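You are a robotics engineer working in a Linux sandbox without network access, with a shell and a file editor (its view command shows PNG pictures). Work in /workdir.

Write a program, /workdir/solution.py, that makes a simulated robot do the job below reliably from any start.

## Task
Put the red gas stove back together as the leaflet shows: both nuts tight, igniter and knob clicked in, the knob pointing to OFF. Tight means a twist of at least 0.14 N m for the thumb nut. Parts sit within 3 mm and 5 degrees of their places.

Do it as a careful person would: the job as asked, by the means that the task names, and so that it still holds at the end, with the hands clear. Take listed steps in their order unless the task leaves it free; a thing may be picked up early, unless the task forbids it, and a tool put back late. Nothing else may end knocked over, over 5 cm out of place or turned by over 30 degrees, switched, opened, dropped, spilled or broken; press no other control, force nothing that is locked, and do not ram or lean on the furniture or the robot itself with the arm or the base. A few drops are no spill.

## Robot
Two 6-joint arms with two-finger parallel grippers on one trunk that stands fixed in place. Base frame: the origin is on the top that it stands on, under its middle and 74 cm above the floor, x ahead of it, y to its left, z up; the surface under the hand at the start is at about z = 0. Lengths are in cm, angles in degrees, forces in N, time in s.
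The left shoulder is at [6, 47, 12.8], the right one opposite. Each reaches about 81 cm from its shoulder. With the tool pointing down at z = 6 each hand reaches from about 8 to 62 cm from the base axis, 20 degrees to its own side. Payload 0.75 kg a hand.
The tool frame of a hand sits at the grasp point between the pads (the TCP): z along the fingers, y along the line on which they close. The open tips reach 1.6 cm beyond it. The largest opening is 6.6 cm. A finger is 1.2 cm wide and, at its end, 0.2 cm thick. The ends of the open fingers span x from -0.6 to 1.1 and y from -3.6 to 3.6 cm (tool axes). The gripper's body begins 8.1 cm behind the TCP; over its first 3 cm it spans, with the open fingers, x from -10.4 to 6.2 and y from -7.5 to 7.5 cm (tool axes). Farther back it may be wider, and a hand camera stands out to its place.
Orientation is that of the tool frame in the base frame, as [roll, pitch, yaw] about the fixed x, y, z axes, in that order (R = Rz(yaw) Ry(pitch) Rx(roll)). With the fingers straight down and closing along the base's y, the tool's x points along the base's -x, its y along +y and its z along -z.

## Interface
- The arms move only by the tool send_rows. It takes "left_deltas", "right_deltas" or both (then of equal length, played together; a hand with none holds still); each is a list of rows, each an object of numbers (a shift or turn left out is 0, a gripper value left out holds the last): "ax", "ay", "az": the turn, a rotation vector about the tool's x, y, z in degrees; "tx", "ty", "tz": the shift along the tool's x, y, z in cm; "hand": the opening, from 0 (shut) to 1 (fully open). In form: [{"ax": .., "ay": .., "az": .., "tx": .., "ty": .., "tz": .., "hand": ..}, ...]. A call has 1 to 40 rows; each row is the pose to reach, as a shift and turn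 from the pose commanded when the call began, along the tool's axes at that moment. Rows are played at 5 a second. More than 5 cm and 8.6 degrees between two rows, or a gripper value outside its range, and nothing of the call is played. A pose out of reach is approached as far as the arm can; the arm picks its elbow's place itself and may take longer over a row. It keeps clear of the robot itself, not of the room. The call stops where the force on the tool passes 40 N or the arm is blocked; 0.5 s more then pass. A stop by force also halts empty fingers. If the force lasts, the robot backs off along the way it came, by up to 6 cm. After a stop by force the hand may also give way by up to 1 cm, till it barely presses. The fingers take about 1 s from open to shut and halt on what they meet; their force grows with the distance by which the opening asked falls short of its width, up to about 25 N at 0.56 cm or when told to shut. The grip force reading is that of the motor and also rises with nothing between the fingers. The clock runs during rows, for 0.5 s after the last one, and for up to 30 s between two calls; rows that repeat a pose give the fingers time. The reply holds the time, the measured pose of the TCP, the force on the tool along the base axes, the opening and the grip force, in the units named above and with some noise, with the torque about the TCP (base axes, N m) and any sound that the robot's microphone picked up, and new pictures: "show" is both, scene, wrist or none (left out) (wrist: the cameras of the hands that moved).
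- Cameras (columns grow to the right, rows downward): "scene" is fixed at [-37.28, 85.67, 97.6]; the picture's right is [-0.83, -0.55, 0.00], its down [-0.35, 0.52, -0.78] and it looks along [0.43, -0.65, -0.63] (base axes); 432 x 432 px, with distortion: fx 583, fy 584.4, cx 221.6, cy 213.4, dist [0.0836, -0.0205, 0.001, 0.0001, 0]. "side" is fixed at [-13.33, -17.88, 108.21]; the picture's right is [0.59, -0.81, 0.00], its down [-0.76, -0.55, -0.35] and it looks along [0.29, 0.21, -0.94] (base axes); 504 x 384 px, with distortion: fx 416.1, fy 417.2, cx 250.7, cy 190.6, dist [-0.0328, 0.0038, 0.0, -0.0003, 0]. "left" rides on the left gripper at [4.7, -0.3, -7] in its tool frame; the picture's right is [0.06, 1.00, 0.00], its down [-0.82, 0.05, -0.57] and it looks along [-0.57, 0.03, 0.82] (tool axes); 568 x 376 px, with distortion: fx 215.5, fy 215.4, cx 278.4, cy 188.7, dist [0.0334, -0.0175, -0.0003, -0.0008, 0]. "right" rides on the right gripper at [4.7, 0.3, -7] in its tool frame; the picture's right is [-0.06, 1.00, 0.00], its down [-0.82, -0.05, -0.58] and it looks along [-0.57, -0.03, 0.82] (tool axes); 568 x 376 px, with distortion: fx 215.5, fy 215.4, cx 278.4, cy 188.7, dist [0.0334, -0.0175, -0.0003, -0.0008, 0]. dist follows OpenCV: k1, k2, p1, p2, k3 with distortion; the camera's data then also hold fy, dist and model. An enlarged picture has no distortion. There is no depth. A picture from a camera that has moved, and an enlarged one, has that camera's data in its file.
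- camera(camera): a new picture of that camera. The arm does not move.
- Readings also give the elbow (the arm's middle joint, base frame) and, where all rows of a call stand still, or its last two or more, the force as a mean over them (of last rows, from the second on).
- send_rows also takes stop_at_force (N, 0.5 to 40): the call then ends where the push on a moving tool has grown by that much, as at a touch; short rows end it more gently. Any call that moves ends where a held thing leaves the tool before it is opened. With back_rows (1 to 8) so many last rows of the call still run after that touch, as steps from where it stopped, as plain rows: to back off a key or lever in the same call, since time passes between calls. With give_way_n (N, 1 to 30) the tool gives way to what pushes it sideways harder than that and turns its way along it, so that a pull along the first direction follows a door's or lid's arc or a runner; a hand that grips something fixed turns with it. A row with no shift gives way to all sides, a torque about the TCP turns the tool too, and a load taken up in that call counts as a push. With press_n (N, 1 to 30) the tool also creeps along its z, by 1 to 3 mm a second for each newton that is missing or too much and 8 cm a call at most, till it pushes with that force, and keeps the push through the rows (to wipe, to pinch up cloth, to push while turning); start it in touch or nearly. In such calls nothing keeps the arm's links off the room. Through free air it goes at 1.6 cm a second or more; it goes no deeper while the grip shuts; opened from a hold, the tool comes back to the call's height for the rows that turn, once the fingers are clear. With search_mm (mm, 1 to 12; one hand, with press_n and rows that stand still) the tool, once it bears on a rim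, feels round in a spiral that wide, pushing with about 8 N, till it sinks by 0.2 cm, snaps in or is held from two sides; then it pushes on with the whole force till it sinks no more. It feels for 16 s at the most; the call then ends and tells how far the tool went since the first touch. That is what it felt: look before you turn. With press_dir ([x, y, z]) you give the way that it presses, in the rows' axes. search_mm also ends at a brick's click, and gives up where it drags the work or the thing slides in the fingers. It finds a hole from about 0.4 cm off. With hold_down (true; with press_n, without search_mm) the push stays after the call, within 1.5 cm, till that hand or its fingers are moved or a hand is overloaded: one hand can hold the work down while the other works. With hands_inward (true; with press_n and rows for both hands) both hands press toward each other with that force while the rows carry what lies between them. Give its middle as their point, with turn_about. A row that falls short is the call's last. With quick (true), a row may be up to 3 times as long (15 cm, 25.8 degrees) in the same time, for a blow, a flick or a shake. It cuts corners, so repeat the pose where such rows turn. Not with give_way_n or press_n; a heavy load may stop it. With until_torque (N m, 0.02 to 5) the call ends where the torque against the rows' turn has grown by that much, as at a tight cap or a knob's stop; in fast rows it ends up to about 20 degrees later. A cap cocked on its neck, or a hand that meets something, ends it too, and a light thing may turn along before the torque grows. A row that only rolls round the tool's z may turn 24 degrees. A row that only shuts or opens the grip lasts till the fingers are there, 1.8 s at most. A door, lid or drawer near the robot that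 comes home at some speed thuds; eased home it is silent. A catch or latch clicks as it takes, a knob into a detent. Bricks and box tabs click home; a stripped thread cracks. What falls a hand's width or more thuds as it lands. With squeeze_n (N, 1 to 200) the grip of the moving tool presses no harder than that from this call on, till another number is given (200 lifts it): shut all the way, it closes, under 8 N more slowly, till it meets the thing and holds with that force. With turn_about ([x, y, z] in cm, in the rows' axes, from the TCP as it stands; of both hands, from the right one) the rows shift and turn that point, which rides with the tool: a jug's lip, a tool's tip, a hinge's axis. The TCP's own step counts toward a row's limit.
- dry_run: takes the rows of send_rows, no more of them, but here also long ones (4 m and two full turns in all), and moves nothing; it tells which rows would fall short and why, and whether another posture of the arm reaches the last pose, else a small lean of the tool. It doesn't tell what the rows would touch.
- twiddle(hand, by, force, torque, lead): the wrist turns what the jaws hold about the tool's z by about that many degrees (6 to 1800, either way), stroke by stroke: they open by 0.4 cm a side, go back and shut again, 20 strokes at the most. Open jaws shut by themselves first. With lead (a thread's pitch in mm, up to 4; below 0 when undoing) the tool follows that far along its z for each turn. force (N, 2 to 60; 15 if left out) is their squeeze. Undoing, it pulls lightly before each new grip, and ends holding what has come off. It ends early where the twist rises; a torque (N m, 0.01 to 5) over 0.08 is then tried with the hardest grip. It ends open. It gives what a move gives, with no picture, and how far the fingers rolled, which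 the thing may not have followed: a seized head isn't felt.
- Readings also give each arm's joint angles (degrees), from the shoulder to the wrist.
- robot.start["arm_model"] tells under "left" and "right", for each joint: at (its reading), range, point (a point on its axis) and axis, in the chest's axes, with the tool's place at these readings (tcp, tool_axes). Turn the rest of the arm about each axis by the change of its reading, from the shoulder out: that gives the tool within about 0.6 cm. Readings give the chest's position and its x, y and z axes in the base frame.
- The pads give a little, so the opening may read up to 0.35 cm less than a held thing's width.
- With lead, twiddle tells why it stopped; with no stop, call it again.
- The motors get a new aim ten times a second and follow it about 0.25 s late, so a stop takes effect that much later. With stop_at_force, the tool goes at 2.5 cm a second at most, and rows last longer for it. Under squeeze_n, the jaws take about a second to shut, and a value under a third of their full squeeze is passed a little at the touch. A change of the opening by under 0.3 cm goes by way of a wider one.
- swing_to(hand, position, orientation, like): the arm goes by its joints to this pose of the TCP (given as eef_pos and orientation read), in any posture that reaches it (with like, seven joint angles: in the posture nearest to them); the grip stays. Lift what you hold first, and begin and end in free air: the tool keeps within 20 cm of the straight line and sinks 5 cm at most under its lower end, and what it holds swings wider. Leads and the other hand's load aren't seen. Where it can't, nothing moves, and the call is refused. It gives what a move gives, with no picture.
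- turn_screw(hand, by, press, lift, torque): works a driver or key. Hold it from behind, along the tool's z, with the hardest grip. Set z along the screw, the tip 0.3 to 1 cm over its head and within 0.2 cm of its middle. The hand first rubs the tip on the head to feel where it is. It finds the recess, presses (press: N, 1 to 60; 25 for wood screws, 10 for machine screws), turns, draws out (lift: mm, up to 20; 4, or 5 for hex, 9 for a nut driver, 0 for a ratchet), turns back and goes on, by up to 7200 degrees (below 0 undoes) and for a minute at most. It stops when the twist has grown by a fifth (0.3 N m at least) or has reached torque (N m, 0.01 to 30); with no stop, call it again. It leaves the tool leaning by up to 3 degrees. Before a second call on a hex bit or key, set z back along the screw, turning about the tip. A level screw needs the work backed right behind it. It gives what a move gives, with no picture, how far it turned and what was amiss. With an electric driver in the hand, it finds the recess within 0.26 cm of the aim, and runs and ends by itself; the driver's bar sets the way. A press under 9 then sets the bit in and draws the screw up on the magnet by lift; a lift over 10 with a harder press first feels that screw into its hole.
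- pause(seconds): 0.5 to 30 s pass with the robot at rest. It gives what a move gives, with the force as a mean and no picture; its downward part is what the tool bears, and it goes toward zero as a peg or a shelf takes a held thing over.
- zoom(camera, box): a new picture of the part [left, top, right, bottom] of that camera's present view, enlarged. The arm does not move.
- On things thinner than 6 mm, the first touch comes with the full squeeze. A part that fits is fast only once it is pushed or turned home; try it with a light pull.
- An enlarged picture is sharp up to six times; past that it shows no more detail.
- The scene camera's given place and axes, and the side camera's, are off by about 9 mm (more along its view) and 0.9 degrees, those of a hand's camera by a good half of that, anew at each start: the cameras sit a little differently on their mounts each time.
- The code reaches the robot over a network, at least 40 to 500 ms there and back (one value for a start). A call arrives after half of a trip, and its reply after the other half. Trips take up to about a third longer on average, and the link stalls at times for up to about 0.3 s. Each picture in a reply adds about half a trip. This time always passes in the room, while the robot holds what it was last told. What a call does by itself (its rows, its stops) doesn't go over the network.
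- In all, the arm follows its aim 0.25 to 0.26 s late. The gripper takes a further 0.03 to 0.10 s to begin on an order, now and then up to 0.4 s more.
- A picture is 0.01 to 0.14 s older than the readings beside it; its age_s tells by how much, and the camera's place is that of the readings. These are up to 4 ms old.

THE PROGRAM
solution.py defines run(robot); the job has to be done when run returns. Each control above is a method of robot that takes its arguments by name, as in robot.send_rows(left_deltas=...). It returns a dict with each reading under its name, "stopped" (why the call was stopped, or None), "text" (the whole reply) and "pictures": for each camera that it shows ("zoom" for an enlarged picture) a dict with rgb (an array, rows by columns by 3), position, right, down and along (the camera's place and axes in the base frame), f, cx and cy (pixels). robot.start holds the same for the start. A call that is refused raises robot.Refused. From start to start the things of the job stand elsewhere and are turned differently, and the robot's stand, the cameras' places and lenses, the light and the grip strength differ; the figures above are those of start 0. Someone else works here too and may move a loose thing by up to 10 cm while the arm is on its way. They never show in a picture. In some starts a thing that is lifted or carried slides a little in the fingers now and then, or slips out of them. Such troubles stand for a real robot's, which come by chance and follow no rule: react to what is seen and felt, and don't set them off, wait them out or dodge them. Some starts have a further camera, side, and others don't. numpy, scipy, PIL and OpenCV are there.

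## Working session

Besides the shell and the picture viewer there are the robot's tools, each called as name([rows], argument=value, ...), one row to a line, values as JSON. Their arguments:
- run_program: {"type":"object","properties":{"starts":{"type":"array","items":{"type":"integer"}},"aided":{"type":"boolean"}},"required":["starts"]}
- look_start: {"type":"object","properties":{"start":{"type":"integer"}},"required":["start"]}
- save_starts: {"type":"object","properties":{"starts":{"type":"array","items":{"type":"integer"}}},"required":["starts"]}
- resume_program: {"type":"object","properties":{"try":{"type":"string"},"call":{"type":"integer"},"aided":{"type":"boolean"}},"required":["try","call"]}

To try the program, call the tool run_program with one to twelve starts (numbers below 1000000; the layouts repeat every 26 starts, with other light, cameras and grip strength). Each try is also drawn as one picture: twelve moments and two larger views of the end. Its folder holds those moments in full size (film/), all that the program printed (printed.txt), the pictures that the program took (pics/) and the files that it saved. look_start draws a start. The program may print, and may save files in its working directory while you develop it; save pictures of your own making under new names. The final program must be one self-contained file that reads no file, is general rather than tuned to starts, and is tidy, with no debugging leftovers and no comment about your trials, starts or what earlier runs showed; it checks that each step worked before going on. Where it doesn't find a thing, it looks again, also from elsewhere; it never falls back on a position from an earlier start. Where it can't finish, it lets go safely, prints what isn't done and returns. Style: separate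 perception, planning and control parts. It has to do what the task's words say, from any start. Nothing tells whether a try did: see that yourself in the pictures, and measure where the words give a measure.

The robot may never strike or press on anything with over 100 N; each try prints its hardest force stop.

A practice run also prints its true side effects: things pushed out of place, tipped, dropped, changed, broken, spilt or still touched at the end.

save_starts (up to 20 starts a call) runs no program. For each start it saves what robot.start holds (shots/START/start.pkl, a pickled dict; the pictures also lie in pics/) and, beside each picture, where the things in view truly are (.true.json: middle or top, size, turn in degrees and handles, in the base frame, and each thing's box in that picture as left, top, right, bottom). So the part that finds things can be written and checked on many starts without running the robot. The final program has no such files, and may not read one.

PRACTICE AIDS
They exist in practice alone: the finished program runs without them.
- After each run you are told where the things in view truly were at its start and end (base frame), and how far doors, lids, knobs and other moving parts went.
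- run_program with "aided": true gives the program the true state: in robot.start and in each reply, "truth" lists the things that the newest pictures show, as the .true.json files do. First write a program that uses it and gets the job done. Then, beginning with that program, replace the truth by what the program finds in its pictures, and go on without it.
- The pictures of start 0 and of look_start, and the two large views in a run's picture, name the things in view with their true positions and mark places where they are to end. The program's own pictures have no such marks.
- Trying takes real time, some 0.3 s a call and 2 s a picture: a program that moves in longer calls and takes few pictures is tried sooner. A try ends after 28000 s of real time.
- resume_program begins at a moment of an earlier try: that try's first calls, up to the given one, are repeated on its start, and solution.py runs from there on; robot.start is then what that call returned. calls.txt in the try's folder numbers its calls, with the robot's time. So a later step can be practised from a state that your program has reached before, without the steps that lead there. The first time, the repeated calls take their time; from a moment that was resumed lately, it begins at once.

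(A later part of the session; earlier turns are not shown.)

```bash
cd /workdir && cat src/50_chain.py src/60_plans.py
```

```text
# ======================================================================================
# Planning: the arms' kinematics
# ======================================================================================

class Chain:
    """One arm. Its joints: waist, shoulder (0 = upright), elbow (0 = straight), roll, pitch, roll."""

    LOWEST = np.array([-170, -85, 12, -170, 12, -168])
    HIGHEST = np.array([170, 77, 163, 170, 123, 168])

    def __init__(self, model, chest):
        shoulder, elbow, wrist = (np.array(model['point'][n]) for n in (1, 3, 5))
        self.shoulder = shoulder + chest
        self.links = distance(shoulder, elbow), distance(elbow, wrist), distance(wrist, model['tcp'])

    def frames(self, joints):
        """The poses of the elbow, the wrist and the tool."""
        elbow = pose(self.shoulder) @ turn(z=joints[0]) @ turn(y=joints[1]) @ shift(z=self.links[0])
        wrist = elbow @ turn(y=joints[2]) @ shift(z=self.links[1])
        return elbow, wrist, wrist @ turn(z=joints[3]) @ turn(y=joints[4]) @ pose(
            self.links[2] * UP, rotation(joints[5] * UP))

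    def forward(self, joints):
        return self.frames(joints)[2]

    def solve(self, tool):
        """The joints for a pose of the tool, elbow up; beyond its reach the elbow comes out straight."""
        upper, fore, hand = self.links
        wrist = tool[:3, 3] - hand * tool[:3, 2] - self.shoulder
        bend = np.arccos(np.clip((wrist @ wrist - upper ** 2 - fore ** 2) / (2 * upper * fore), -1, 1))
        lean = np.arctan2(np.hypot(*wrist[:2]), wrist[2]) - np.arctan2(fore * np.sin(bend), upper + fore * np.cos(bend))
        waist = heading(wrist)
        rest = (rotation(waist * UP) @ rotation((0, np.degrees(lean + bend), 0))).T @ tool[:3, :3]
        return np.r_[waist, np.degrees([lean, bend, np.arctan2(rest[1, 2], rest[0, 2]),
                                        np.arccos(np.clip(rest[2, 2], -1, 1)), np.arctan2(rest[2, 1], -rest[2, 0])])]

    def room(self, joints):
        """Degrees left to the nearest joint limit."""
        return float(np.minimum(joints - self.LOWEST, self.HIGHEST - joints).min())

    def slopes(self, joints, point):
        """How a point of the tool shifts for each degree of each joint (3 x 6)."""
        here = apply(self.forward(joints), point)
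        return np.array([apply(self.forward(joints + 0.1 * axis), point) - here for axis in np.eye(6)]).T / 0.1


# ======================================================================================
# Planning: grasps and ways
# ======================================================================================

# Poses for looking at a place: (distance short of it, height, lean, roll).
CALIBRATION_POSES = [(6, 20, 0, 0), (6, 19, 0, 75), (6, 19, 0, -75), (13, 15, 25, 0),
                     (10, 24, 8, 0), (8, 21, 10, 45), (8, 21, 10, -45)]
# Rings of pictures round an arm's stand: (bearings, radius, height, lean).
PANS = [((-85, -45, -5, 35), 15, 33, 4), ((50, 20, -10, -40, -70, -100), 32, 24, 0)]
SEARCH_POSES = [((6, 20, 0, 0), (0, 22, 0, 90)), ((14, 26, 5, 0), (0, 22, 0, -90))]
NUT_STANCES = [(-3.6, 6, 0), (3, 4, 12)]  # straight down on it, and from the side
MOST_ATTEMPTS, MOST_MOVES, MOST_HUNTS, MOST_STROKES = 6, 10, 8, 48
PITCH = 0.1                   # of the studs
TIGHT = 0.16                  # N m
STROKE = 70                   # how far the hand turns a nut before it takes a new grip
STROKE_HEADINGS = (125, -55)  # of the hand in the stove's frame, so that a stroke passes the burner
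NO_WAY = 50.0                 # costs from here on stand for what cannot be done
DETOUR = 6.0                  # the cost of a stop on the way
PECKS = [(0, 0), (0, 0), (1, 0), (-1, 0), (0, 1), (0, -1), (2, 0), (-2, 0)]


def between_pads(local, grip):
    """A thing's pose in the tool's frame, once the shutting pads have centred and squared it."""
    tool = local @ grip.tool
    point = apply(tool, grip.pad)
    return shift(y=-point[1]) @ swung(local, point, np.degrees(np.cross(tool[:3, 1], (0, 1, 0))))


def outpost(arm, bearing, radius, height, lean=0.0, roll=0.0):
    """A pose of the hand at this bearing and distance from the arm's stand."""
    place = arm.chain.shoulder * (1, 1, 0) + radius * rotation(bearing * UP)[:, 0] + height * UP
    return hand_pose(place, bearing + roll, lean)


def short_of(arm, place, back, height, lean=0.0, roll=0.0):
    """A pose of the hand so far short of a place, as seen from the arm's stand, and at that height."""
    offset = place - arm.chain.shoulder
    return outpost(arm, heading(offset), max(np.hypot(*offset[:2]) - back, 15), height, lean, roll)


def drawn_in(arm, tool, least_bend=18):
    """The pose itself, or the nearest one toward the shoulder that the arm reaches."""
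    inward = pose(0.25 * unit((arm.chain.shoulder - tool[:3, 3]) * (1, 1, 0)))
    for _ in range(200):
        if arm.chain.solve(tool)[2] > least_bend:
            break
        tool = inward @ tool
    return tool


def clearance(tool, opening, obstacles):
    """The room round the hand in cm; its body counts with 1 cm less than its fingers, and 2 cm is plenty."""
    return min(least_gap(apply(tool, finger_points(opening)), obstacles, 2.0),
               least_gap(apply(tool, HAND_POINTS), obstacles, 3.0) - 1.0)


def backed_off(arm, tool, obstacles):
    """The pose itself, or the nearest one up and toward the arm's stand that is in reach and has plenty of room."""
    tool = drawn_in(arm, tool)
    for _ in range(25):
        if clearance(tool, FULL_OPENING, obstacles) >= 2:
            break
        inward = (arm.chain.shoulder - tool[:3, 3]) * (1, 1, 0)
        tool = pose(unit(inward) * (np.linalg.norm(inward) > 28) + 0.4 * UP) @ tool
    return tool


def headroom(points, obstacles, room):
    """How far the points must rise to have that much room."""
    return next((height for height in np.arange(0, 9, 0.5) if least_gap(points + height * UP, obstacles, room) >= room), 9)


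def plan_way(arm, goal, obstacles, load=None):
    """Joint readings that lead over the obstacles to the goal; load holds the points of a held thing."""
    outline = np.concatenate([finger_points(arm.opening), HAND_POINTS, *([] if load is None else [load])])
    chain = arm.chain

    def room(joints):
        """The gap to the known things, and the height over the table."""
        points = apply(chain.forward(joints + arm.offsets), outline)
        return least_gap(points, obstacles, 3.0), points[:, 2].min()

    def climb(tool, height, radius):
        rise = max(height - tool[2, 3], 0)
        steps = [arm.solve(drawn_in(arm, raised(tool, part))) for part in np.linspace(0, rise, int(rise / 3) + 2)[1:]]
        top = drawn_in(arm, raised(tool, rise))
        inward = (chain.shoulder - top[:3, 3]) * (1, 1, 0)
        if np.linalg.norm(inward) > radius:
            steps.append(arm.solve(pose(inward - radius * unit(inward)) @ top))
        return [np.clip(step, chain.LOWEST + 2, chain.HIGHEST - 2) for step in steps]

    end = arm.solve(goal)
    ends = room(arm.joints), room(end)
    ways = [[end]] + [climb(arm.frame, height, radius) + climb(goal, height, radius)[::-1] + [end]
                      for height in (10, 15, 20, 25, 31) for radius in (np.inf, 33, 25)]
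    best, best_slack = None, -np.inf
    for way in ways:
        steps = np.concatenate([np.linspace(a, b, int(np.abs(b - a).max() / 3) + 2)[1:]
                                for a, b in zip([arm.joints, *way], way)])
        places = np.array([apply(chain.forward(step + arm.offsets), TIPS) for step in steps])
        asides = [np.linalg.norm((places - apply(tool, TIPS))[:, :2], axis=1) for tool in (arm.frame, goal)]
        needed = np.minimum(*(np.multiply(gaps, 0.8) - 0.15 + 0.3 * aside[:, None] for gaps, aside in zip(ends, asides)))
        slack = ([room(step) for step in steps] - np.minimum(needed, (2.5, 7.0))).min()
        if slack > best_slack:
            best, best_slack = way, slack
        if slack >= 0:
            break
    if best_slack < -1.5:
        raise Trouble(f'no free way for the {arm.side} arm')
    return best


@dataclass
class Move:
    """One arm takes a thing, seen as source, in this grip and brings it to the seat."""

    arm: object
    grip: Grip
    source: np.ndarray
    seat: Seat
    cost: float = 0.0


def slant(tool):
    """A cost for how far the hand leans, which it does best round the line on which it closes."""
    lean = 180 - tilt_of(tool)
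    return (lean / 21) ** 2 + (tool[2, 1] / 0.15) ** 2 + 0.15 * (tool[2, 0] > 0.05) + NO_WAY * (lean > 57)


def strain(arm, tool):
    """A cost for the hand's slant, and for how near to its limits the arm is at this pose and just above it."""
    joints = arm.chain.solve(tool)
    room = min(arm.chain.room(joints), arm.chain.room(arm.chain.solve(raised(tool, 2.5))))
    return (slant(tool) + max(14 - room, 0) ** 2 / 40 + NO_WAY * (room < 2)
            + (joints[5] / 200) ** 2 + (joints[3] / 100) ** 2)


def crowding(arm, tool, opening, obstacles):
    """A cost for how near the hand is to the obstacles, and to the arm's stand, from which the robot keeps off."""
    room, fingers = clearance(tool, opening, obstacles), apply(tool, finger_points(opening))
    from_stand = np.linalg.norm((fingers[fingers[:, 2] < 11] - arm.chain.shoulder)[:, :2], axis=1).min(initial=99)
    return (0.2 / room if room > 0.05 else NO_WAY - 10 * room) + 2 * max(12.5 - from_stand, 0) ** 2


def viewpoint(arm, scene, thing, back, height, lean, across=None):
    """The handiest pose, so far short of a thing and so high over it, for a free view of it.

    If across is given, the camera should look across that heading.
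    """
    obstacles, others, skin, rated = scene.obstacles(), scene.obstacles(thing), thing.skin, []
    for azimuth in yaw_of(arm.frame) + np.arange(0, 360, 30):
        ideal = hand_pose(thing.middle - back * rotation(azimuth * UP)[:, 0] + height * UP, azimuth, lean)
        if strain(arm, ideal) < NO_WAY:
            rise = headroom(apply(ideal, finger_points(FULL_OPENING)), obstacles, 2.0)
            tool = backed_off(arm, raised(ideal, rise), obstacles)
            eye = apply(tool, arm.mount[:3, 3])
            hidden = cast_rays(others, eye, unit(skin - eye))[0] < np.linalg.norm(skin - eye, axis=1) - 0.3
            along = 0 if across is None else np.cos(np.radians(azimuth - across))
            cost = (strain(arm, tool) + crowding(arm, tool, FULL_OPENING, obstacles)
                    + 0.4 * distance(tool[:3, 3], ideal[:3, 3]) + 15 * hidden.mean() + 6 * along ** 2)
            rated.append((cost, tool))
    return min(rated, key=itemgetter(0))[1] if rated else short_of(arm, thing.middle, back, thing.middle[2] + height, lean)


def best_turn(arm, options, grip, obstacles, limit=np.inf):
    """(cost, pose) of the best among these poses of a thing for the hand to be at it; no pose if all pass limit."""
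    best = limit, None
    rated = [(strain(arm, option @ grip.tool), option) for option in options if slant(option @ grip.tool) < limit]
    for cost, option in sorted(rated, key=itemgetter(0)):
        if cost >= best[0]:
            break
        best = min(best, (cost + crowding(arm, option @ grip.tool, grip.gape, obstacles), option), key=itemgetter(0))
    return best


def tipped(kind, frame, grip):
    """A pose on the table, tipped as far as the thing drops back from if that makes the hand lean less."""
    tool = frame @ grip.tool
    angle = min(180 - tilt_of(tool) - 28, kind.slack)
    if angle <= 0 or abs(tool[2, 1]) > 0.2:
        return frame
    result = swung(frame, apply(frame, kind.middle), angle * unit(np.cross(UP, tool[:3, 2])))
    return raised(result, apply(frame, kind.skin)[:, 2].min() - apply(result, kind.skin)[:, 2].min())


def best_seating(arm, kind, seat, grip, obstacles, limit=np.inf):
    """(cost, pose) of the best way to hold a thing in its seat; no pose if all pass limit."""
    if seat.thread:
        return best_screwing(arm, seat, grip, limit)
    options = [raised(seat.frame, grip.short) @ spin for spin in kind.turns]
    if seat.holder is None:
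        options = [tipped(kind, option, grip) for option in options]
    return best_turn(arm, options, grip, obstacles, limit)


def best_screwing(arm, seat, grip, limit):
    """(cost, pose) of a nut from which the wrist can roll through a stroke; at full stretch it tilts a little."""
    best, foot = (limit, None), seat.frame[:3, 3]
    sideways = unit(np.cross(foot - arm.chain.shoulder, UP))
    for angle, tilt in itertools.product(STROKE_HEADINGS, (0, 2, 4, 6, 8)):
        option = swung(seat.frame @ turn(z=angle - yaw_of(grip.tool)), foot, tilt * sideways)
        cost = max(strain(arm, option @ grip.tool @ turn(z=roll)) for roll in (0, STROKE))
        cost += (DETOUR / 2 + tilt ** 2 / 30) * (tilt > 0) + NO_WAY * (tilt_of(grip.tool) < 175)
        best = min(best, (cost, option), key=itemgetter(0))
    return best


def plan_move(arms, kind, source, seat, obstacles, limit=NO_WAY):
    """The best way for one of the arms to bring a thing from source to the seat, or None if all pass limit."""
    arms = [arm for arm in arms if all(level_distance(arm.chain.shoulder, end[:3, 3]) < 80 for end in (source, seat.frame))]
    sources, best = [source @ spin for spin in kind.turns], None
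    rated = [(min(slant(frame @ grip.tool) for frame in sources), grip) for grip in kind.grips]
    for (least, grip), arm in itertools.product(sorted(rated, key=itemgetter(0)), arms):
        if least >= limit:
            break
        taking, taken = best_turn(arm, sources, grip, obstacles, limit)
        if taken is not None:
            seating, seated = best_seating(arm, kind, seat, grip, obstacles, limit - taking)
            if seated is not None:
                limit = taking + seating
                best = Move(arm, grip, taken, seat, limit)
    return best


def plan_route(arms, thing, seat, stops, obstacles):
    """The first move of the best route to the seat: straight there, or by a stop from which either arm takes it on."""
    best = plan_move(arms, thing.kind, thing.frame, seat, obstacles)
    least = best.cost if best else NO_WAY
    for stop in stops if least > DETOUR else ():
        second = plan_move(arms, thing.kind, stop.frame, seat, obstacles, least - DETOUR)
        first = second and plan_move(arms, thing.kind, thing.frame, stop, obstacles, least - DETOUR - second.cost)
        if first:
            best, least = first, first.cost + second.cost + DETOUR
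    return best


def free_places(scene, thing, arms, count):
    """Poses of free places on the table, some way apart, the handiest for all these arms first."""
    obstacles, rated, places = scene.obstacles(thing), [], []
    for place in itertools.product(np.arange(2, 54, 2.5), np.arange(-50, 51, 2.5)):
        reaches = [level_distance(arm.chain.shoulder, place) for arm in arms]
        if max(reaches) < 68 and min(reaches) > 22:
            column = [(*place, z) for z in (0.5, 2, 4, 8)]
            room = min(solid.gap(apply(inverse(frame), column)).min() for solids, frame in obstacles for solid in solids)
            room -= thing.kind.size / 2
            if room > 1.5:
                rated.append((max(max(reaches) - 54, 0) + 8 / room + 0.02 * level_distance(thing.middle, place), place))
    for _, place in sorted(rated):
        if all(distance(place, other) > 4.5 for other in places):
            places.append(place)
    return [shift(*place) for place in places[:count]]


def upright_stops(scene, thing, arms, spare_seats):
    """Yields the seats in which a thing can wait upright, those within reach of the nearest arm last."""
    yield from spare_seats
    if thing.kind.stands:
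        places = free_places(scene, thing, arms, 6) + free_places(scene, thing, [nearest(arms, thing.frame)], 2)
        yield from (Seat(None, place) for place in places)


def lying_stops(scene, thing, arms):
    """Yields places where a thing can be laid on its side, turned in several ways."""
    for place in free_places(scene, thing, [nearest(arms, thing.frame)], 1):
        for yaw, rest in itertools.product(range(0, 360, 45), thing.kind.lying):
            yield Seat(None, place @ turn(z=yaw) @ rest)


def plan_step(scene, arms, thing, seat, spare_seats):
    """The next move toward the seat. A fallen thing that cannot get there by one stop is first stood up."""
    obstacles = scene.obstacles(thing)
    move = plan_route(arms, thing, seat, upright_stops(scene, thing, arms, spare_seats), obstacles)
    if move is None and tilt_of(thing.frame) > 45:
        for stop in reversed([seat, *upright_stops(scene, thing, arms, spare_seats)]):
            move = move or plan_route(arms, thing, stop, lying_stops(scene, thing, arms), obstacles)
    return move


def is_fast(thing, seat):
    """Whether a thing that was put into a seat which locks it is still there."""
    return ((seat.clicks or seat.thread) and thing.holder is seat.holder and tilt_of(thing.frame) < 10
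            and level_distance(thing.frame[:3, 3], seat.frame[:3, 3]) < 0.4)


def nearest(arms, frame):
    return min(arms, key=lambda arm: distance(arm.chain.shoulder, frame[:3, 3]))


def best_pairing(scene, arms, things, seats):
    """(thing, seat) pairs such that as few things as possible need a stop on their way."""
    def cost(thing, seat):
        move = plan_move(arms, thing.kind, thing.frame, seat, scene.obstacles(thing), 2 * DETOUR)
        return move.cost if move else 2 * DETOUR

    pairings = [list(zip(order, seats)) for order in itertools.permutations(things)]
    return min(pairings, key=lambda pairs: sum(cost(*pair) for pair in pairs))
```

```bash
cd /workdir && cat src/70_arm.py src/90_job.py
```

```text
# ======================================================================================
# Control: one arm
# ======================================================================================

class Arm:
    """Moves one hand to true poses, allowing for its calibration and for the friction in its joints."""

    STIFFNESS = np.radians([43.0, 265.0, 227.0, 10.0, 37.0, 10.4])  # N m per degree
    ROW_SHIFT, ROW_TURN = 4.6, 8.0

    def __init__(self, robot, side):
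        self.robot, self.side, self.sign = robot, side, 1 if side == 'left' else -1
        self.nominal, self.chain = (Chain(robot.start['arm_model'][side], np.array(robot.start['chest position']))
                                    for _ in range(2))
        self.offsets = np.zeros(6)
        self.learnt = np.zeros((2, 6))
        self.sounds = []
        self.table = None
        self.note(robot.start)
        self.mount = inverse(self.read) @ View(robot.start['pictures'][side]).frame
        self.command = self.joints.copy()
        self.adrift = False  # whether the command is only roughly known

    def note(self, reply):
        axes = Rotation.from_euler('xyz', reply[self.side + '_orientation'], degrees=True).as_matrix()
        self.read = pose(reply[self.side + '_eef_pos'], axes)
        self.joints = self.nominal.solve(self.read)
        self.opening = reply[self.side + '_width']
        self.sounds += [line for line in reply['text'].splitlines() if line.startswith('heard')]
        self.reply = reply

    @property
    def frame(self):
        """The true pose of the tool."""
        return self.chain.forward(self.joints + self.offsets)

    def holds(self, grip):
        return abs(self.opening - grip.width) < min(0.27, 0.7 * grip.width)

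    def rebase(self, change):
        """Shifts the arm's idea of where it stands, and turns it about the vertical."""
        self.chain.shoulder = apply(change, self.chain.shoulder)
        self.offsets[0] += yaw_of(change)

    def solve(self, tool):
        """The joint readings at which the tool truly has this pose."""
        return self.chain.solve(tool) - self.offsets

    def slopes(self, point):
        return self.chain.slopes(self.joints + self.offsets, point)

    def error(self, goal, point):
        """Where a point of the tool is, less where it would be at the goal."""
        return apply(self.frame, point) - apply(goal, point)

    # ---- friction ----

    def lags(self, joints):
        """How far each joint comes to rest from its command, after moving up (row 0) or down (row 1)."""
        lean = np.sin(np.radians(joints[1]))
        return self.learnt + [[-0.15, 0.05 + 0.35 * lean, -0.1, -0.08, -0.25, -0.12],
                              [0.15, max(1.25 + 1.9 * lean, 0.2), 0.8, 0.08, 0.25, 0.12]]

    def aim(self, joints, motion):
        """The command that brings the joints here in the course of this motion."""
        up, down = self.lags(joints)
        share = np.clip(motion / 0.04, -1, 1)
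        return joints - (up + down) / 2 - share * (up - down) / 2

    def learn(self, goal, motion):
        moved = np.flatnonzero(np.abs(motion) >= 0.04)
        self.learnt[(motion[moved] < 0).astype(int), moved] += 0.25 * np.clip((self.joints - goal)[moved], -0.6, 0.6)
        self.learnt = np.clip(self.learnt, -1.5, 1.5)

    # ---- calls ----

    def rows_to(self, start, end):
        """Joint commands from start to end, as many as the limits of a row ask for."""
        for count in itertools.count(1):
            steps = np.linspace(start, end, count + 1)
            frames = [self.nominal.forward(step) for step in steps]
            moves = np.array([to_vector(inverse(a) @ b) for a, b in zip(frames, frames[1:])])
            if (np.linalg.norm(moves.reshape(-1, 2, 3), axis=2) <= (self.ROW_SHIFT, self.ROW_TURN)).all():
                return list(steps[1:])

    def call(self, control, **arguments):
        try:
            self.note(control(**arguments))
        except self.robot.Refused as refusal:
            raise Trouble(f'the {self.side} arm refuses: {refusal}') from refusal

    def play(self, moves, end, opening=None, **options):
        """Sends poses, given in the frame of the commanded one, as rows; end is the last one as a joint command."""
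        rows = [dict(zip(('tx', 'ty', 'tz', 'ax', 'ay', 'az'), map(float, to_vector(move)))) for move in moves]
        if opening is not None:
            rows = [dict(row, hand=float(np.clip(opening / FULL_OPENING, 0, 1))) for row in rows]
        self.call(self.robot.send_rows, **{self.side + '_deltas': rows}, **options)
        self.command, stop = end, self.reply['stopped'] or ''
        if stop or 'out of reach' in self.reply['text']:
            self.command, self.adrift = self.joints.copy(), True
        if 'force on the tool' in stop:
            raise Bump(f'the {self.side} hand has met something')
        if stop and 'torque grew' not in stop and ('held thing left' not in stop or opening is None):
            raise Trouble(stop.split(';')[0])

    def send(self, commands, **options):
        """Plays joint commands. After a stop, a swing on the spot first makes the command a known one again."""
        if self.adrift:
            with suppress(Trouble):
                self.swing(self.aim(self.joints, np.zeros(6)))
        steps = [step for a, b in zip([self.command, *commands], commands) for step in self.rows_to(a, b)]
        for first in range(0, len(steps), 40):
            back, part = inverse(self.nominal.forward(self.command)), steps[first:first + 40]
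            self.play([back @ self.nominal.forward(step) for step in part], part[-1], **options)

    def swing(self, joints):
        """Goes by the joints to an absolute command; rows count from there on."""
        tool = self.nominal.forward(joints)
        angles = Rotation.from_matrix(tool[:3, :3]).as_euler('xyz', degrees=True)
        self.call(self.robot.swing_to, hand=self.side, position=tool[:3, 3].tolist(), orientation=angles.tolist(),
                  like=[0, 0, 0, 90, 0, 90, 0])
        self.command, self.adrift = np.array(joints, float), bool(self.reply['stopped'])

    # ---- motions ----

    def follow(self, path, free=True, hold=1, **options):
        """Runs through joint readings, then eases the command so that nothing creeps on."""
        path = [self.joints, *path]
        commands = [self.aim(b, b - a) for a, b in zip(path, path[1:])]
        motion = path[-1] - path[-2]
        if len(path) > 2:
            commands.insert(0, self.aim(path[0], path[1] - path[0]))
        self.send(commands + commands[-1:] * hold + [self.aim(path[-1], 0 * motion)], **options)
        if free and not self.adrift:
            self.learn(path[-1], motion)

    def line(self, start, end, step):
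        """Joint readings along a straight line, about step cm apart."""
        move = to_vector(inverse(start) @ end)
        count = int(max(np.linalg.norm(move[:3]) / step, np.linalg.norm(move[3:]) / 7)) + 1
        return [self.solve(drawn_in(self, blend(start, end, n / count), 12)) for n in range(1, count + 1)]

    def move(self, goal, step=1.0, **options):
        self.follow(self.line(self.frame, goal, step), **options)

    def rise(self, height, step=0.6, **options):
        self.move(raised(self.frame, height), step, free=False, **options)

    def nudged(self, point, move, which):
        """Joint readings that shift a point of the tool as nearly by move as the chosen joints can."""
        result = self.joints.copy()
        result[which] += np.linalg.lstsq(self.slopes(point)[:len(move), which], move, rcond=None)[0]
        return result

    def settle(self, goal, point, within, heights, tries=5):
        """Corrects the pose till the point is that near its goal across, and between these heights over it.

        Small errors are taken out by the wrist alone, which sticks least.
        """
        for _ in range(tries):
            error = self.error(goal, point)
            aside, askew = np.hypot(*error[:2]), angle_between(goal, self.frame)
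            if askew > 1.5 or aside > 0.35 or not heights[0] < error[2] < heights[1]:
                self.follow([self.solve(goal)], hold=2)
            elif aside > within:
                self.follow([self.nudged(point, -error[:2], [3, 4])], hold=2)
            else:
                return

    def land(self, goal, point, within=0.05):
        """From just over the goal, lowers the point onto it by the shoulder alone, which drifts least."""
        for tries_left in range(5, -1, -1):
            error, slope = self.error(goal, point), self.slopes(point)[:, 1]
            miss = error[:2] - slope[:2] * error[2] / slope[2]
            if np.hypot(*miss) < within * (1.75 - 0.15 * tries_left) or not tries_left:
                break
            self.follow([self.nudged(point, -miss, [3, 4])], hold=2)
        drop = np.eye(6)[1] * (max(error[2], 0) + 0.12) / -slope[2]
        self.follow([self.joints + drop * share for share in (0.25, 0.5, 0.7, 0.87, 1)], free=False)

    def give(self, point):
        """The turn of each joint, in degrees, that one newton of downward push at this point takes."""
        return -self.slopes(point)[2] / 100 / np.radians(1) / self.STIFFNESS

    def sink(self, goal, point):
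        """Lowers the point in gentle steps till it is at the goal's height or is held up; tells how high it is then."""
        longest = np.clip(-8 * self.slopes(point)[2] @ self.give(point), 0.3, 0.7)
        height, stalls = self.error(goal, point)[2], 0
        while height > 0.04 and stalls < 2:
            step = min(height + 0.15, longest)
            self.move(raised(self.frame, -step), 0.25, free=False)
            before, height = height, self.error(goal, point)[2]
            stalls += before - height < 0.3 * step
        return height

    def press(self, force, point):
        """Bears down with about this force for a moment."""
        base, push = self.aim(self.joints, np.array([0, 1, 1, 0, 0, 0])), force * self.give(point)
        self.send([base + share * push for share in (0.3, 0.65, 1, 1, 1)] + [base])

    def feel_round(self):
        """Bears down and lets the held thing feel its way into its guide."""
        with suppress(Trouble):
            self.play([np.eye(4)] * 3, self.command, press_n=10, search_mm=5, press_dir=(-self.read[2, :3]).tolist())
        self.command, self.adrift = self.joints.copy(), True

    def set_fingers(self, opening):
        self.play([np.eye(4)] * 2, self.command, opening)

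    def roll(self, angle, opening, **options):
        """Sets the fingers, then rolls the wrist alone; tells whether the twist has stopped it."""
        moves = [turn(z=angle * share / 3) for share in (0, 1, 2, 3, 3)]
        self.play(moves, self.command + angle * np.eye(6)[5], opening, **options)
        return 'torque grew' in (self.reply['stopped'] or '')

    # ---- camera ----

    def view(self, picture, joints=None, opening=None):
        """A picture as a view, taken here and now or else at these readings."""
        tool = self.frame if joints is None else self.chain.forward(joints + self.offsets)
        return View(picture, tool @ self.mount, [(finger_solids(opening or self.opening), tool)], self.table)

    def look(self):
        """The picture that came with the last move, else a new one."""
        if self.side not in (self.reply.get('pictures') or ()):
            self.reply = dict(self.reply, pictures=self.robot.camera(camera=self.side)['pictures'])
        return self.view(self.reply['pictures'][self.side])

    def zoom(self, points):
        """An enlarged view of these points and their surroundings."""
        whole = self.view(self.robot.start['pictures'][self.side])
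        pixels = np.clip(whole.project(points), 0, whole.size)
        low, high = pixels.min(0), pixels.max(0)
        share = np.clip(((high - low + 30) / whole.size).max() * 1.15, 1 / 4.5, 1)
        if share > 0.7:
            return self.look()
        half = share * whole.size / 2
        middle = np.clip((low + high) / 2, half, whole.size - half)
        window = [int(value) for value in np.r_[middle - half, middle + half]]
        return self.view(self.robot.zoom(camera=self.side, box=window)['pictures']['zoom'])


# ======================================================================================
# The job
# ======================================================================================

STEPS = ['igniter', 'burner body', 'first nut', 'second nut', 'drip plate', 'flame ring', 'burner cap',
         'first prong', 'second prong', 'third prong', 'fourth prong', 'knob']


def leaflet_steps(scene, arms):
    """Yields (thing, seat, spare seats) in the order of the leaflet."""
    stove, igniter, body, plate, ring, rack = (scene.one(kind) for kind in (CASE, IGNITER, BODY, PLATE, RING, RACK))
    yield (igniter, Seat(stove, shift(*SOCKET, SOCKET_TOP - 1.0), 1.0, clicks=True),
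           [Seat(scene.one(BOARD), IGNITER_IN_BOARD, HOLDER_DEPTH)])
    yield body, Seat(stove, shift(z=BRACKET), 0.94), ()

    studs = [Seat(stove, shift(*stud, STUD_TOP - 0.15), 0.15, thread=0.5) for stud in STUDS]
    for nut, stud in best_pairing(scene, arms, scene.all(NUT), studs):
        yield nut, stud, ()

    yield plate, Seat(stove, shift(z=LEDGE), 0.6, (0.15, 0.15), play=1.4), ()
    yield ring, Seat(body, shift(z=4.15), 0.65, (0.12, 0.12)), ()
    yield scene.one(CAP), Seat(ring, shift(z=1.08), 0.62, (0.12, 0.12)), ()

    shoulder = nearest(arms, rack.frame).chain.shoulder
    slots = sorted((Seat(plate, slot @ shift(z=PLATE_TOP), 1.22, (0.17, 0.1), play=6.5) for slot in SLOTS),
                   key=lambda slot: -distance(slot.frame[:3, 3], shoulder))
    in_rack = [Seat(rack, PRONGS_IN_RACK[0] @ turn(z=end), HOLDER_DEPTH, (0.17, 0.1), play=6.5) for end in (0, 180)]
    for number, prong in enumerate(scene.all(PRONG)):
        yield prong, slots[number], slots[number + 1:] + in_rack

    yield scene.one(KNOB), Seat(stove, shift(*SHAFT, RIM + 0.1) @ turn(z=-90), 1.05, clicks=True), ()


def run(robot):
    fitter, left_to_do = Fitter(robot), list(STEPS)
    try:
        fitter.survey()
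        fitter.take_bearings()
        fitter.find_parts()
        for step in leaflet_steps(fitter.scene, fitter.arms):
            fitter.install(*step)
            left_to_do.pop(0)
    except (Trouble, DeadEnd) as trouble:
        print(f'Giving up: {trouble}. Not fitted: {", ".join(left_to_do)}.')
    else:
        print('The stove is put together.')
    finally:
        fitter.wind_up()
```

```bash
cd /workdir && cat src/80_skills.py
```

```text
# ======================================================================================
# Control: looking round, taking and putting
# ======================================================================================

class Fitter:
    """Both arms at work on the scene."""

    def __init__(self, robot):
        self.arms = [Arm(robot, side) for side in ('left', 'right')]
        self.arm = self.arms[0]  # the one at work
        self.scene = Scene([arm.chain.shoulder for arm in self.arms])
        self.sight = Sight(self.scene)
        self.album = []
        self.hunts = 0

    # ---- going about ----

    def load(self, arm):
        return next((thing for thing in self.scene.things if thing.holder is arm), None)

    def go(self, arm, goal, **options):
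        thing = self.load(arm)
        points = apply(thing.local, thing.kind.skin) if thing else None
        arm.follow(plan_way(arm, drawn_in(arm, goal), self.scene.obstacles(thing), points), **options)

    def park(self, arm):
        goal = outpost(arm, arm.sign * 15, 25, 22)
        if distance(arm.frame[:3, 3], goal[:3, 3]) > 3:
            self.go(arm, goal)

    def call_up(self, arm):
        """Puts this arm to work, and gets the other out of its way."""
        for other in self.arms:
            if other is not arm:
                self.park(other)
        self.arm = arm

    def shoot(self, goal):
        """Takes a picture from as near to this pose as there is room, and adds it to the album."""
        arm = self.arm
        self.go(arm, backed_off(arm, goal, self.scene.obstacles()), opening=FULL_OPENING, show='wrist')
        self.album.append((arm, arm.joints.copy(), arm.reply['pictures'][arm.side]))

    # ---- looking round ----

    def views(self, first=0):
        return [arm.view(picture, joints, FULL_OPENING) for arm, joints, picture in self.album[first:]]

    def pan(self, bearings, radius, height, lean):
        """Takes pictures round the arm's stand; bearings count outward."""
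        for bearing in bearings:
            self.shoot(outpost(self.arm, self.arm.sign * bearing, radius, height, lean))

    def pictures(self):
        return [picture for arm, _, picture in self.album if arm is self.arm]

    def survey(self):
        """Draws both hands in and takes the first pictures."""
        for arm in self.arms:
            arm.swing(arm.solve(outpost(arm, arm.joints[0], 16, 28, -10)))
        for self.arm in self.arms:
            self.pan(*PANS[0])
            self.arm.table = table_tone(self.pictures())

    def calibrate(self, arm, stove):
        """Calibrates an arm on views of the stove; gives the stove's pose as this arm sees it."""
        self.call_up(arm)
        guess, sightings = stove.frame, []
        arm.mount = find_fingers(self.pictures(), arm.mount, FULL_OPENING)[0]
        for stance in CALIBRATION_POSES:
            self.shoot(short_of(arm, stove.frame[:3, 3], *stance))
            view = arm.look()
            fit = spot_stove(view, guess)
            if fit.support > 0.5:
                sightings.append((arm.joints.copy(), inverse(view.frame) @ fit.frame, fit))
                guess = raised(levelled(fit.frame), -fit.frame[2, 3])
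            if len(sightings) == 4:
                mount, finger_fit = find_fingers(self.pictures(), arm.mount, FULL_OPENING)
                arm.offsets, arm.mount, guess = calibrate(arm.chain, mount, finger_fit, sightings, guess)
                return levelled(guess)
        raise Trouble(f'the {arm.side} camera does not make out the stove')

    def take_bearings(self):
        """Finds the stove and the leaflet, and calibrates both arms so that they agree on where the stove is."""
        stove, leaflet = Thing(CASE, np.eye(4)), Thing(LEAFLET, np.eye(4))
        views = self.views()
        for thing, middle, half in ((stove, (32, 0), (34, 40)), (leaflet, (52, 0), (24, 40))):
            self.sight.search(views, thing, middle, half, least=0)
            self.scene.things.append(thing)
        seen = [self.calibrate(arm, stove) for arm in self.arms]
        stove.put(blend(*seen, 0.5))
        for arm, frame in zip(self.arms, seen):
            arm.rebase(stove.frame @ inverse(frame))
        self.sight.search(self.views(), leaflet, (52, 0), (24, 40), least=0)

    def find_parts(self):
        """Finds the loose parts, the rack with the prongs and the board with the igniter."""
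        views = self.views()
        for kind in (PLATE, RACK, BOARD, BODY, RING, CAP, KNOB, NUT, NUT):
            thing = Thing(kind, np.eye(4))
            self.scene.things.append(thing)
            content, places = {RACK: (PRONG, PRONGS_IN_RACK), BOARD: (IGNITER, [IGNITER_IN_BOARD])}.get(kind, (None, ()))
            for place in places:
                self.scene.things.append(Thing(content, place, thing, home=Seat(thing, place, HOLDER_DEPTH)))
            if not self.sight.search(views, thing, least=0.15):
                self.hunt(thing)

    def look_round(self, thing):
        """Looks for a thing near where it was last seen, from higher up, and then everywhere."""
        place, first, missing = thing.middle, len(self.album), thing
        self.call_up(min(self.arms, key=lambda arm: (self.load(arm) is not None, arm is not self.arm)))
        for stances in SEARCH_POSES:
            for stance in stances:
                self.shoot(short_of(self.arm, place, *stance))
            missing = self.sight.relocate(self.views(first), thing, place[:2], 14)
            if missing is None:
                return
        self.hunt(missing)

    def hunt(self, thing):
        """Looks for a thing all over the table, in ever wider rings."""
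        first, self.hunts = len(self.album), self.hunts + 1
        arms = sorted(self.arms, key=lambda arm: distance(arm.chain.shoulder, thing.middle))
        for pan, arm in itertools.product(PANS[::-1], arms):
            if self.hunts <= MOST_HUNTS and self.load(arm) is None:
                self.call_up(arm)
                self.pan(*pan)
                if self.sight.search(self.views(first), thing):
                    return
        if self.hunts > MOST_HUNTS or not self.sight.search(self.views(first), thing, least=0.1):
            raise DeadEnd(f'the {thing.kind.name} is nowhere to be seen')

    def close_up(self, thing, *points):
        return self.arm.zoom(np.vstack([thing.skin, *points]))

    def check_on(self, thing):
        """Corrects the pose of a thing under the hand; tells whether it is there."""
        view = self.arm.look()
        found = self.sight.track_root(view, thing.root) and (thing.holder is None or self.sight.track_rider(view, thing))
        if found and thing.kind is KNOB:
            self.sight.read_pointer(view, thing)
        return found

    def miss(self, thing):
        """Notes that a thing is not where it was thought to be, and looks for it."""
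        self.sight.refuted.append((thing.root.kind, thing.root.frame))
        self.look_round(thing)

    def examine(self, nut):
        """Looks at a loose nut from the top and from the side; tells whether it is there, and notes how it rests."""
        self.call_up(nearest(self.arms, nut.frame))
        views = []
        for stance in NUT_STANCES:
            self.shoot(viewpoint(self.arm, self.scene, nut, *stance))
            views.append(self.arm.zoom(nut.middle + grid(*[(-1.6, 1.6)] * 3, 4)))
        return self.sight.read_nut(*views, nut)

    # ---- taking ----

    def reach_for(self, thing, move):
        """Brings the open fingers round a thing; gives False if it turns out to lie otherwise than planned."""
        arm, grip = move.arm, move.grip
        self.call_up(arm)
        thing.put(move.source, thing.holder)
        thing.grip = grip
        height = headroom(apply(thing.frame @ grip.tool, finger_points(grip.width / 2)), self.scene.bodies(), 1.5)
        self.go(arm, raised(thing.frame @ grip.tool, height), opening=grip.gape, show='wrist')
        if not self.check_on(thing):
            self.miss(thing)
            return False
        if distance(thing.frame[:3, 3], move.source[:3, 3]) > 1.5 or angle_between(thing.frame, move.source) > 15:
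            return False
        self.close_in(thing)
        return True

    def close_in(self, thing):
        """Lowers the open fingers round a thing; for a flat thing they feel for the table."""
        arm, grip = self.arm, thing.grip
        flat = apply(thing.frame @ grip.tool, finger_points(grip.gape))[:, 2].min() < 0.15

        def goal():
            return raised(thing.frame @ grip.tool, 0.4 * flat)

        arm.move(goal(), 0.8)
        for _ in range(3):
            arm.settle(goal(), grip.pad, 0.07, (-0.15, 0.15))
            self.sight.track(self.close_up(thing), thing, 0.15, 0.05, 0.3, 3, least=0.3)
            error = arm.error(goal(), grip.pad)
            if np.hypot(*error[:2]) < 0.13 and abs(error[2]) < 0.2:
                break
        if np.abs(error).max() > 0.45:
            raise Trouble(f'the hand does not get to the {thing.kind.name}')
        if flat:
            arm.land(raised(goal(), -0.5), grip.pad)
            arm.sink(raised(goal(), -0.65), grip.pad)

    def lift(self, thing):
        """Closes the fingers on a thing and lifts it clear."""
        arm, grip = self.arm, thing.grip
        arm.set_fingers(0)
        if not arm.holds(grip):
            raise Trouble(f'the fingers did not close on the {thing.kind.name}')
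        if thing.holder is None:
            thing.home = Seat(None, thing.frame)
        thing.put(thing.frame, arm)
        thing.local = between_pads(thing.local, grip)
        self.lift_clear(thing)

    def lift_clear(self, thing):
        self.arm.rise(headroom(thing.skin, self.scene.bodies(thing), 1.0) + 0.5, 0.4)

    def let_go(self, gape):
        """Opens the fingers and takes them up and away."""
        arm = self.arm
        arm.set_fingers(gape)
        height = headroom(apply(arm.frame, finger_points(arm.opening)), self.scene.bodies(), 1.5)
        arm.rise(max(height, 3), show='wrist')

    # ---- putting ----

    def approach(self, thing, seat):
        """Brings the held thing over its seat; gives the seat, turned as it suits the arm, and whether it is seen."""
        arm, grip = thing.holder, replace(thing.grip, tool=inverse(thing.local))
        frame = best_seating(arm, thing.kind, seat, grip, self.scene.obstacles(thing))[1]
        seat = replace(seat, local=seat.local @ inverse(seat.frame) @ frame, depth=max(seat.depth - grip.short, 0))
        height = headroom(apply(frame, thing.kind.skin), self.scene.bodies(thing), 1.8)
        self.call_up(arm)
        self.go(arm, raised(frame, max(height, seat.depth + 2.5)) @ grip.tool, show='wrist')
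        return seat, self.sight_seat(thing, seat)

    def sight_seat(self, thing, seat):
        """Measures the held thing and its seat anew; tells whether the seat was seen."""
        if not self.arm.holds(thing.grip):
            raise Trouble(f'the {thing.kind.name} is no longer in the hand')
        view = self.arm.look()
        seen = seat.holder is None or self.sight.track_root(view, seat.holder.root)
        if seen and seat.holder and seat.holder.kind is PLATE:
            self.sight.track(view, seat.holder, 0.05, 0.03, 0.1, 0.4, least=0.55, reach=4)
        if not self.sight.track_held(self.close_up(thing, seat.frame[:3, 3]), thing) and seat is not thing.home:
            raise Trouble(f'the {thing.kind.name} does not lie in the hand as it should')
        if seat.thread and tilt_of(thing.local) < 169:
            raise Trouble(f'the {thing.kind.name} lies crooked in the hand')
        return seen

    def put(self, thing, seat):
        """Lowers the held thing into its seat, and keeps hold of it."""
        arm = thing.holder
        turned, seen = self.approach(thing, seat)
        if not seen:
            self.look_round(seat.holder.root)
            turned, _ = self.approach(thing, seat)

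        def goal(height, peck):
            return raised(turned.frame @ shift(*np.multiply(peck, seat.peck)), height) @ inverse(thing.local)

        arm.sounds.clear()
        for peck in PECKS:
            arm.move(goal(turned.depth + 0.45, peck), 0.8, show='wrist')
            self.sight_seat(thing, seat)
            foot = thing.local[:3, 3]
            arm.settle(goal(turned.depth + 0.45, peck), foot, 0.2, (-0.2, 0.3))
            with suppress(Bump):
                arm.land(goal(max(turned.depth - 0.3, 0), peck), foot)
                if self.push_home(goal(0, peck), foot, turned):
                    return
            if seat.clicks and 'heard: snap' in arm.sounds:
                return
            arm.rise(0.4)
        raise Trouble(f'the {thing.kind.name} does not go into its place')

    def push_home(self, goal, foot, seat):
        """Sinks the foot of a held thing to the goal; presses harder only on what is in its guide and has to click."""
        arm = self.arm
        height = arm.sink(goal, foot)
        if seat.clicks and height > seat.depth - 0.25:
            arm.feel_round()
            height = arm.error(goal, foot)[2]
        for force in (5, 10, 14, 20):
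            if 'heard: snap' in arm.sounds if seat.clicks else height < 0.15:
                break
            if force > 5 and not (seat.clicks and height < seat.depth - 0.25):
                break
            arm.press(force, foot)
            height = arm.error(goal, foot)[2]
        if seat.clicks:
            return 'heard: snap' in arm.sounds
        return seat.holder is None or height < max(0.4 * seat.depth, 0.2) and np.hypot(*arm.error(goal, foot)[:2]) < 0.5

    def seat(self, thing, seat):
        """Notes that the thing in the hand now belongs to its seat."""
        thing.put(seat.frame @ turn(z=yaw_of(inverse(seat.frame) @ thing.frame)), seat.holder)

    def screw_down(self, nut, seat):
        """Turns a nut, stroke by stroke, till it has twice in a row resisted with the twist of a tight one."""
        arm, top = self.arm, nut.local
        tool = inverse(nut.frame) @ arm.frame
        tool[:2, 3] -= apply(tool, nut.grip.pad)[:2]
        nut.grip = replace(nut.grip, tool=tool)
        wrist, gape, turned, resisted = arm.joints[5], nut.grip.width + 0.65, 0, 0
        for stroke in range(MOST_STROKES):
            angle = STROKE / 2 if resisted else STROKE
            resisted = resisted + 1 if arm.roll(angle, 0, until_torque=TIGHT) else 0
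            turned += 0 if resisted else angle
            nut.local = raised(top, -min(PITCH * turned / 360, top[2, 3] - seat.local[2, 3] + seat.thread))
            if resisted == 2:
                arm.roll(wrist + STROKE / 2 - arm.command[5], gape)
                return
            check = stroke % 4 == 0 or resisted or not arm.holds(nut.grip)
            arm.roll(wrist - arm.command[5], gape, show='wrist' if check else 'none')
            if check:
                self.sight.track_root(arm.look(), nut.root)
                off, askew = self.sight.misfit([self.close_up(nut)], nut)
                if turned < 360 and (off > 0.5 or askew > 12):
                    raise Trouble('the nut has come off its stud')
            arm.settle(nut.frame @ tool, nut.grip.pad, 0.08 if check else 0.15, (-0.2, 0.2), tries=3)
        raise DeadEnd('a nut does not get tight')

    def register(self, thing):
        """Corrects the pose of what a thing rests on, by all but the thing itself; gives the change."""
        root, holder, local = thing.root, thing.holder, thing.local
        before = root.frame
        thing.put(thing.frame)
        self.sight.track_root(self.arm.look(), root)
        thing.holder, thing.local = holder, local
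        return root.frame @ inverse(before)

    def inspect(self, thing, seat, leniency=1.0):
        """Looks at a thing from above and from the side; tells whether it sits in its seat, else finds where it is."""
        self.register(thing)
        above, size = self.close_up(thing), thing.kind.size
        self.shoot(viewpoint(self.arm, self.scene, thing, 5 + size / 2, 3 + size / 4, 20, yaw_of(self.arm.frame)))
        above.carry(self.register(thing))
        views = [above, self.close_up(thing)]
        off, askew = self.sight.misfit(views, thing)
        if off < 0.35 * leniency and askew < seat.play * leniency:
            thing.home = seat
            return True
        if not self.sight.track_astray(views, thing):
            self.look_round(thing)
        return False

    def release(self, thing, seat, leniency=1.0):
        """Lets go of a thing in its seat; tells whether it is there."""
        self.let_go(thing.grip.gape)
        if seat.holder is None:
            thing.home = seat
            return self.check_on(thing)
        return seat.clicks or self.inspect(thing, seat, leniency)

    # ---- fitting ----

    def bring(self, thing, seat, spare_seats):
        """Moves a thing to its seat, by way of stops if need be, and keeps hold of it there."""
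        for _ in range(MOST_MOVES):
            if thing.kind is NUT and not self.examine(thing):
                self.miss(thing)
                continue
            move = plan_step(self.scene, self.arms, thing, seat, spare_seats)
            if move is None:
                raise Trouble(f'no way to move the {thing.kind.name}')
            if self.reach_for(thing, move):
                self.lift(thing)
                self.put(thing, move.seat)
                self.seat(thing, move.seat)
                if move.seat is seat:
                    return move.arm
                self.release(thing, move.seat)
        raise Trouble(f'the {thing.kind.name} keeps getting away')

    def empty_hand(self, thing):
        """Puts a thing back if it is still in the hand, and takes the hand away; tells whether it was."""
        if thing.holder in self.arms:
            self.arm = thing.holder
            if self.arm.holds(thing.grip):
                self.lift_clear(thing)
                self.put(thing, thing.home)
                self.seat(thing, thing.home)
                return self.release(thing, thing.home)
            if level_distance(thing.middle, thing.home.frame[:3, 3]) < 12:
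                thing.put(thing.home.frame, thing.home.holder)
            else:
                thing.put(shift(*thing.middle[:2]))
        self.let_go(thing.grip.gape if thing.grip else FULL_OPENING)
        return False

    def install(self, thing, seat, spare_seats=()):
        """Fits a thing in its seat, and tries again where that goes wrong."""
        arm, upset = None, False
        for attempt in range(MOST_ATTEMPTS):
            try:
                if upset and not self.empty_hand(thing):
                    self.look_round(thing)
                upset = False
                if not (arm and is_fast(thing, seat)):
                    arm = self.bring(thing, seat, spare_seats)
                elif seat.thread and not self.reach_for(thing, Move(arm, thing.grip, thing.frame, seat)):
                    continue
                if seat.thread:
                    self.screw_down(thing, seat)
                if self.release(thing, seat, 1 + 0.15 * attempt):
                    return
                print(f'Trying again: the {thing.kind.name} does not sit right.')
            except Trouble as trouble:
                print(f'Trying again: {trouble}.')
                upset = True
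        raise DeadEnd(f'the {thing.kind.name} could not be fitted')

    def wind_up(self):
        """Sets down whatever is held, and takes both hands clear."""
        for self.arm in self.arms:
            thing = self.load(self.arm)
            with suppress(Trouble, DeadEnd):
                if thing:
                    self.empty_hand(thing)
            with suppress(Trouble):
                if self.load(self.arm):
                    self.lay_down(thing)
            with suppress(Trouble):
                if self.arm.opening < FULL_OPENING - 0.3:
                    self.let_go(max(self.arm.opening + 1, 3))
                self.park(self.arm)

    def lay_down(self, thing):
        """Lowers the held thing onto a free part of the table by feel, and lets go."""
        arm = self.arm
        for place in free_places(self.scene, thing, [arm], 1):
            goal = place @ pose(axes=thing.frame[:3, :3])
            goal = raised(goal, -apply(goal, thing.kind.skin)[:, 2].min()) @ inverse(thing.local)
            self.go(arm, raised(goal, 2.5))
            with suppress(Bump):
                arm.sink(raised(goal, -1), thing.grip.pad)
            thing.put(thing.frame)
            self.let_go(thing.grip.gape)
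```

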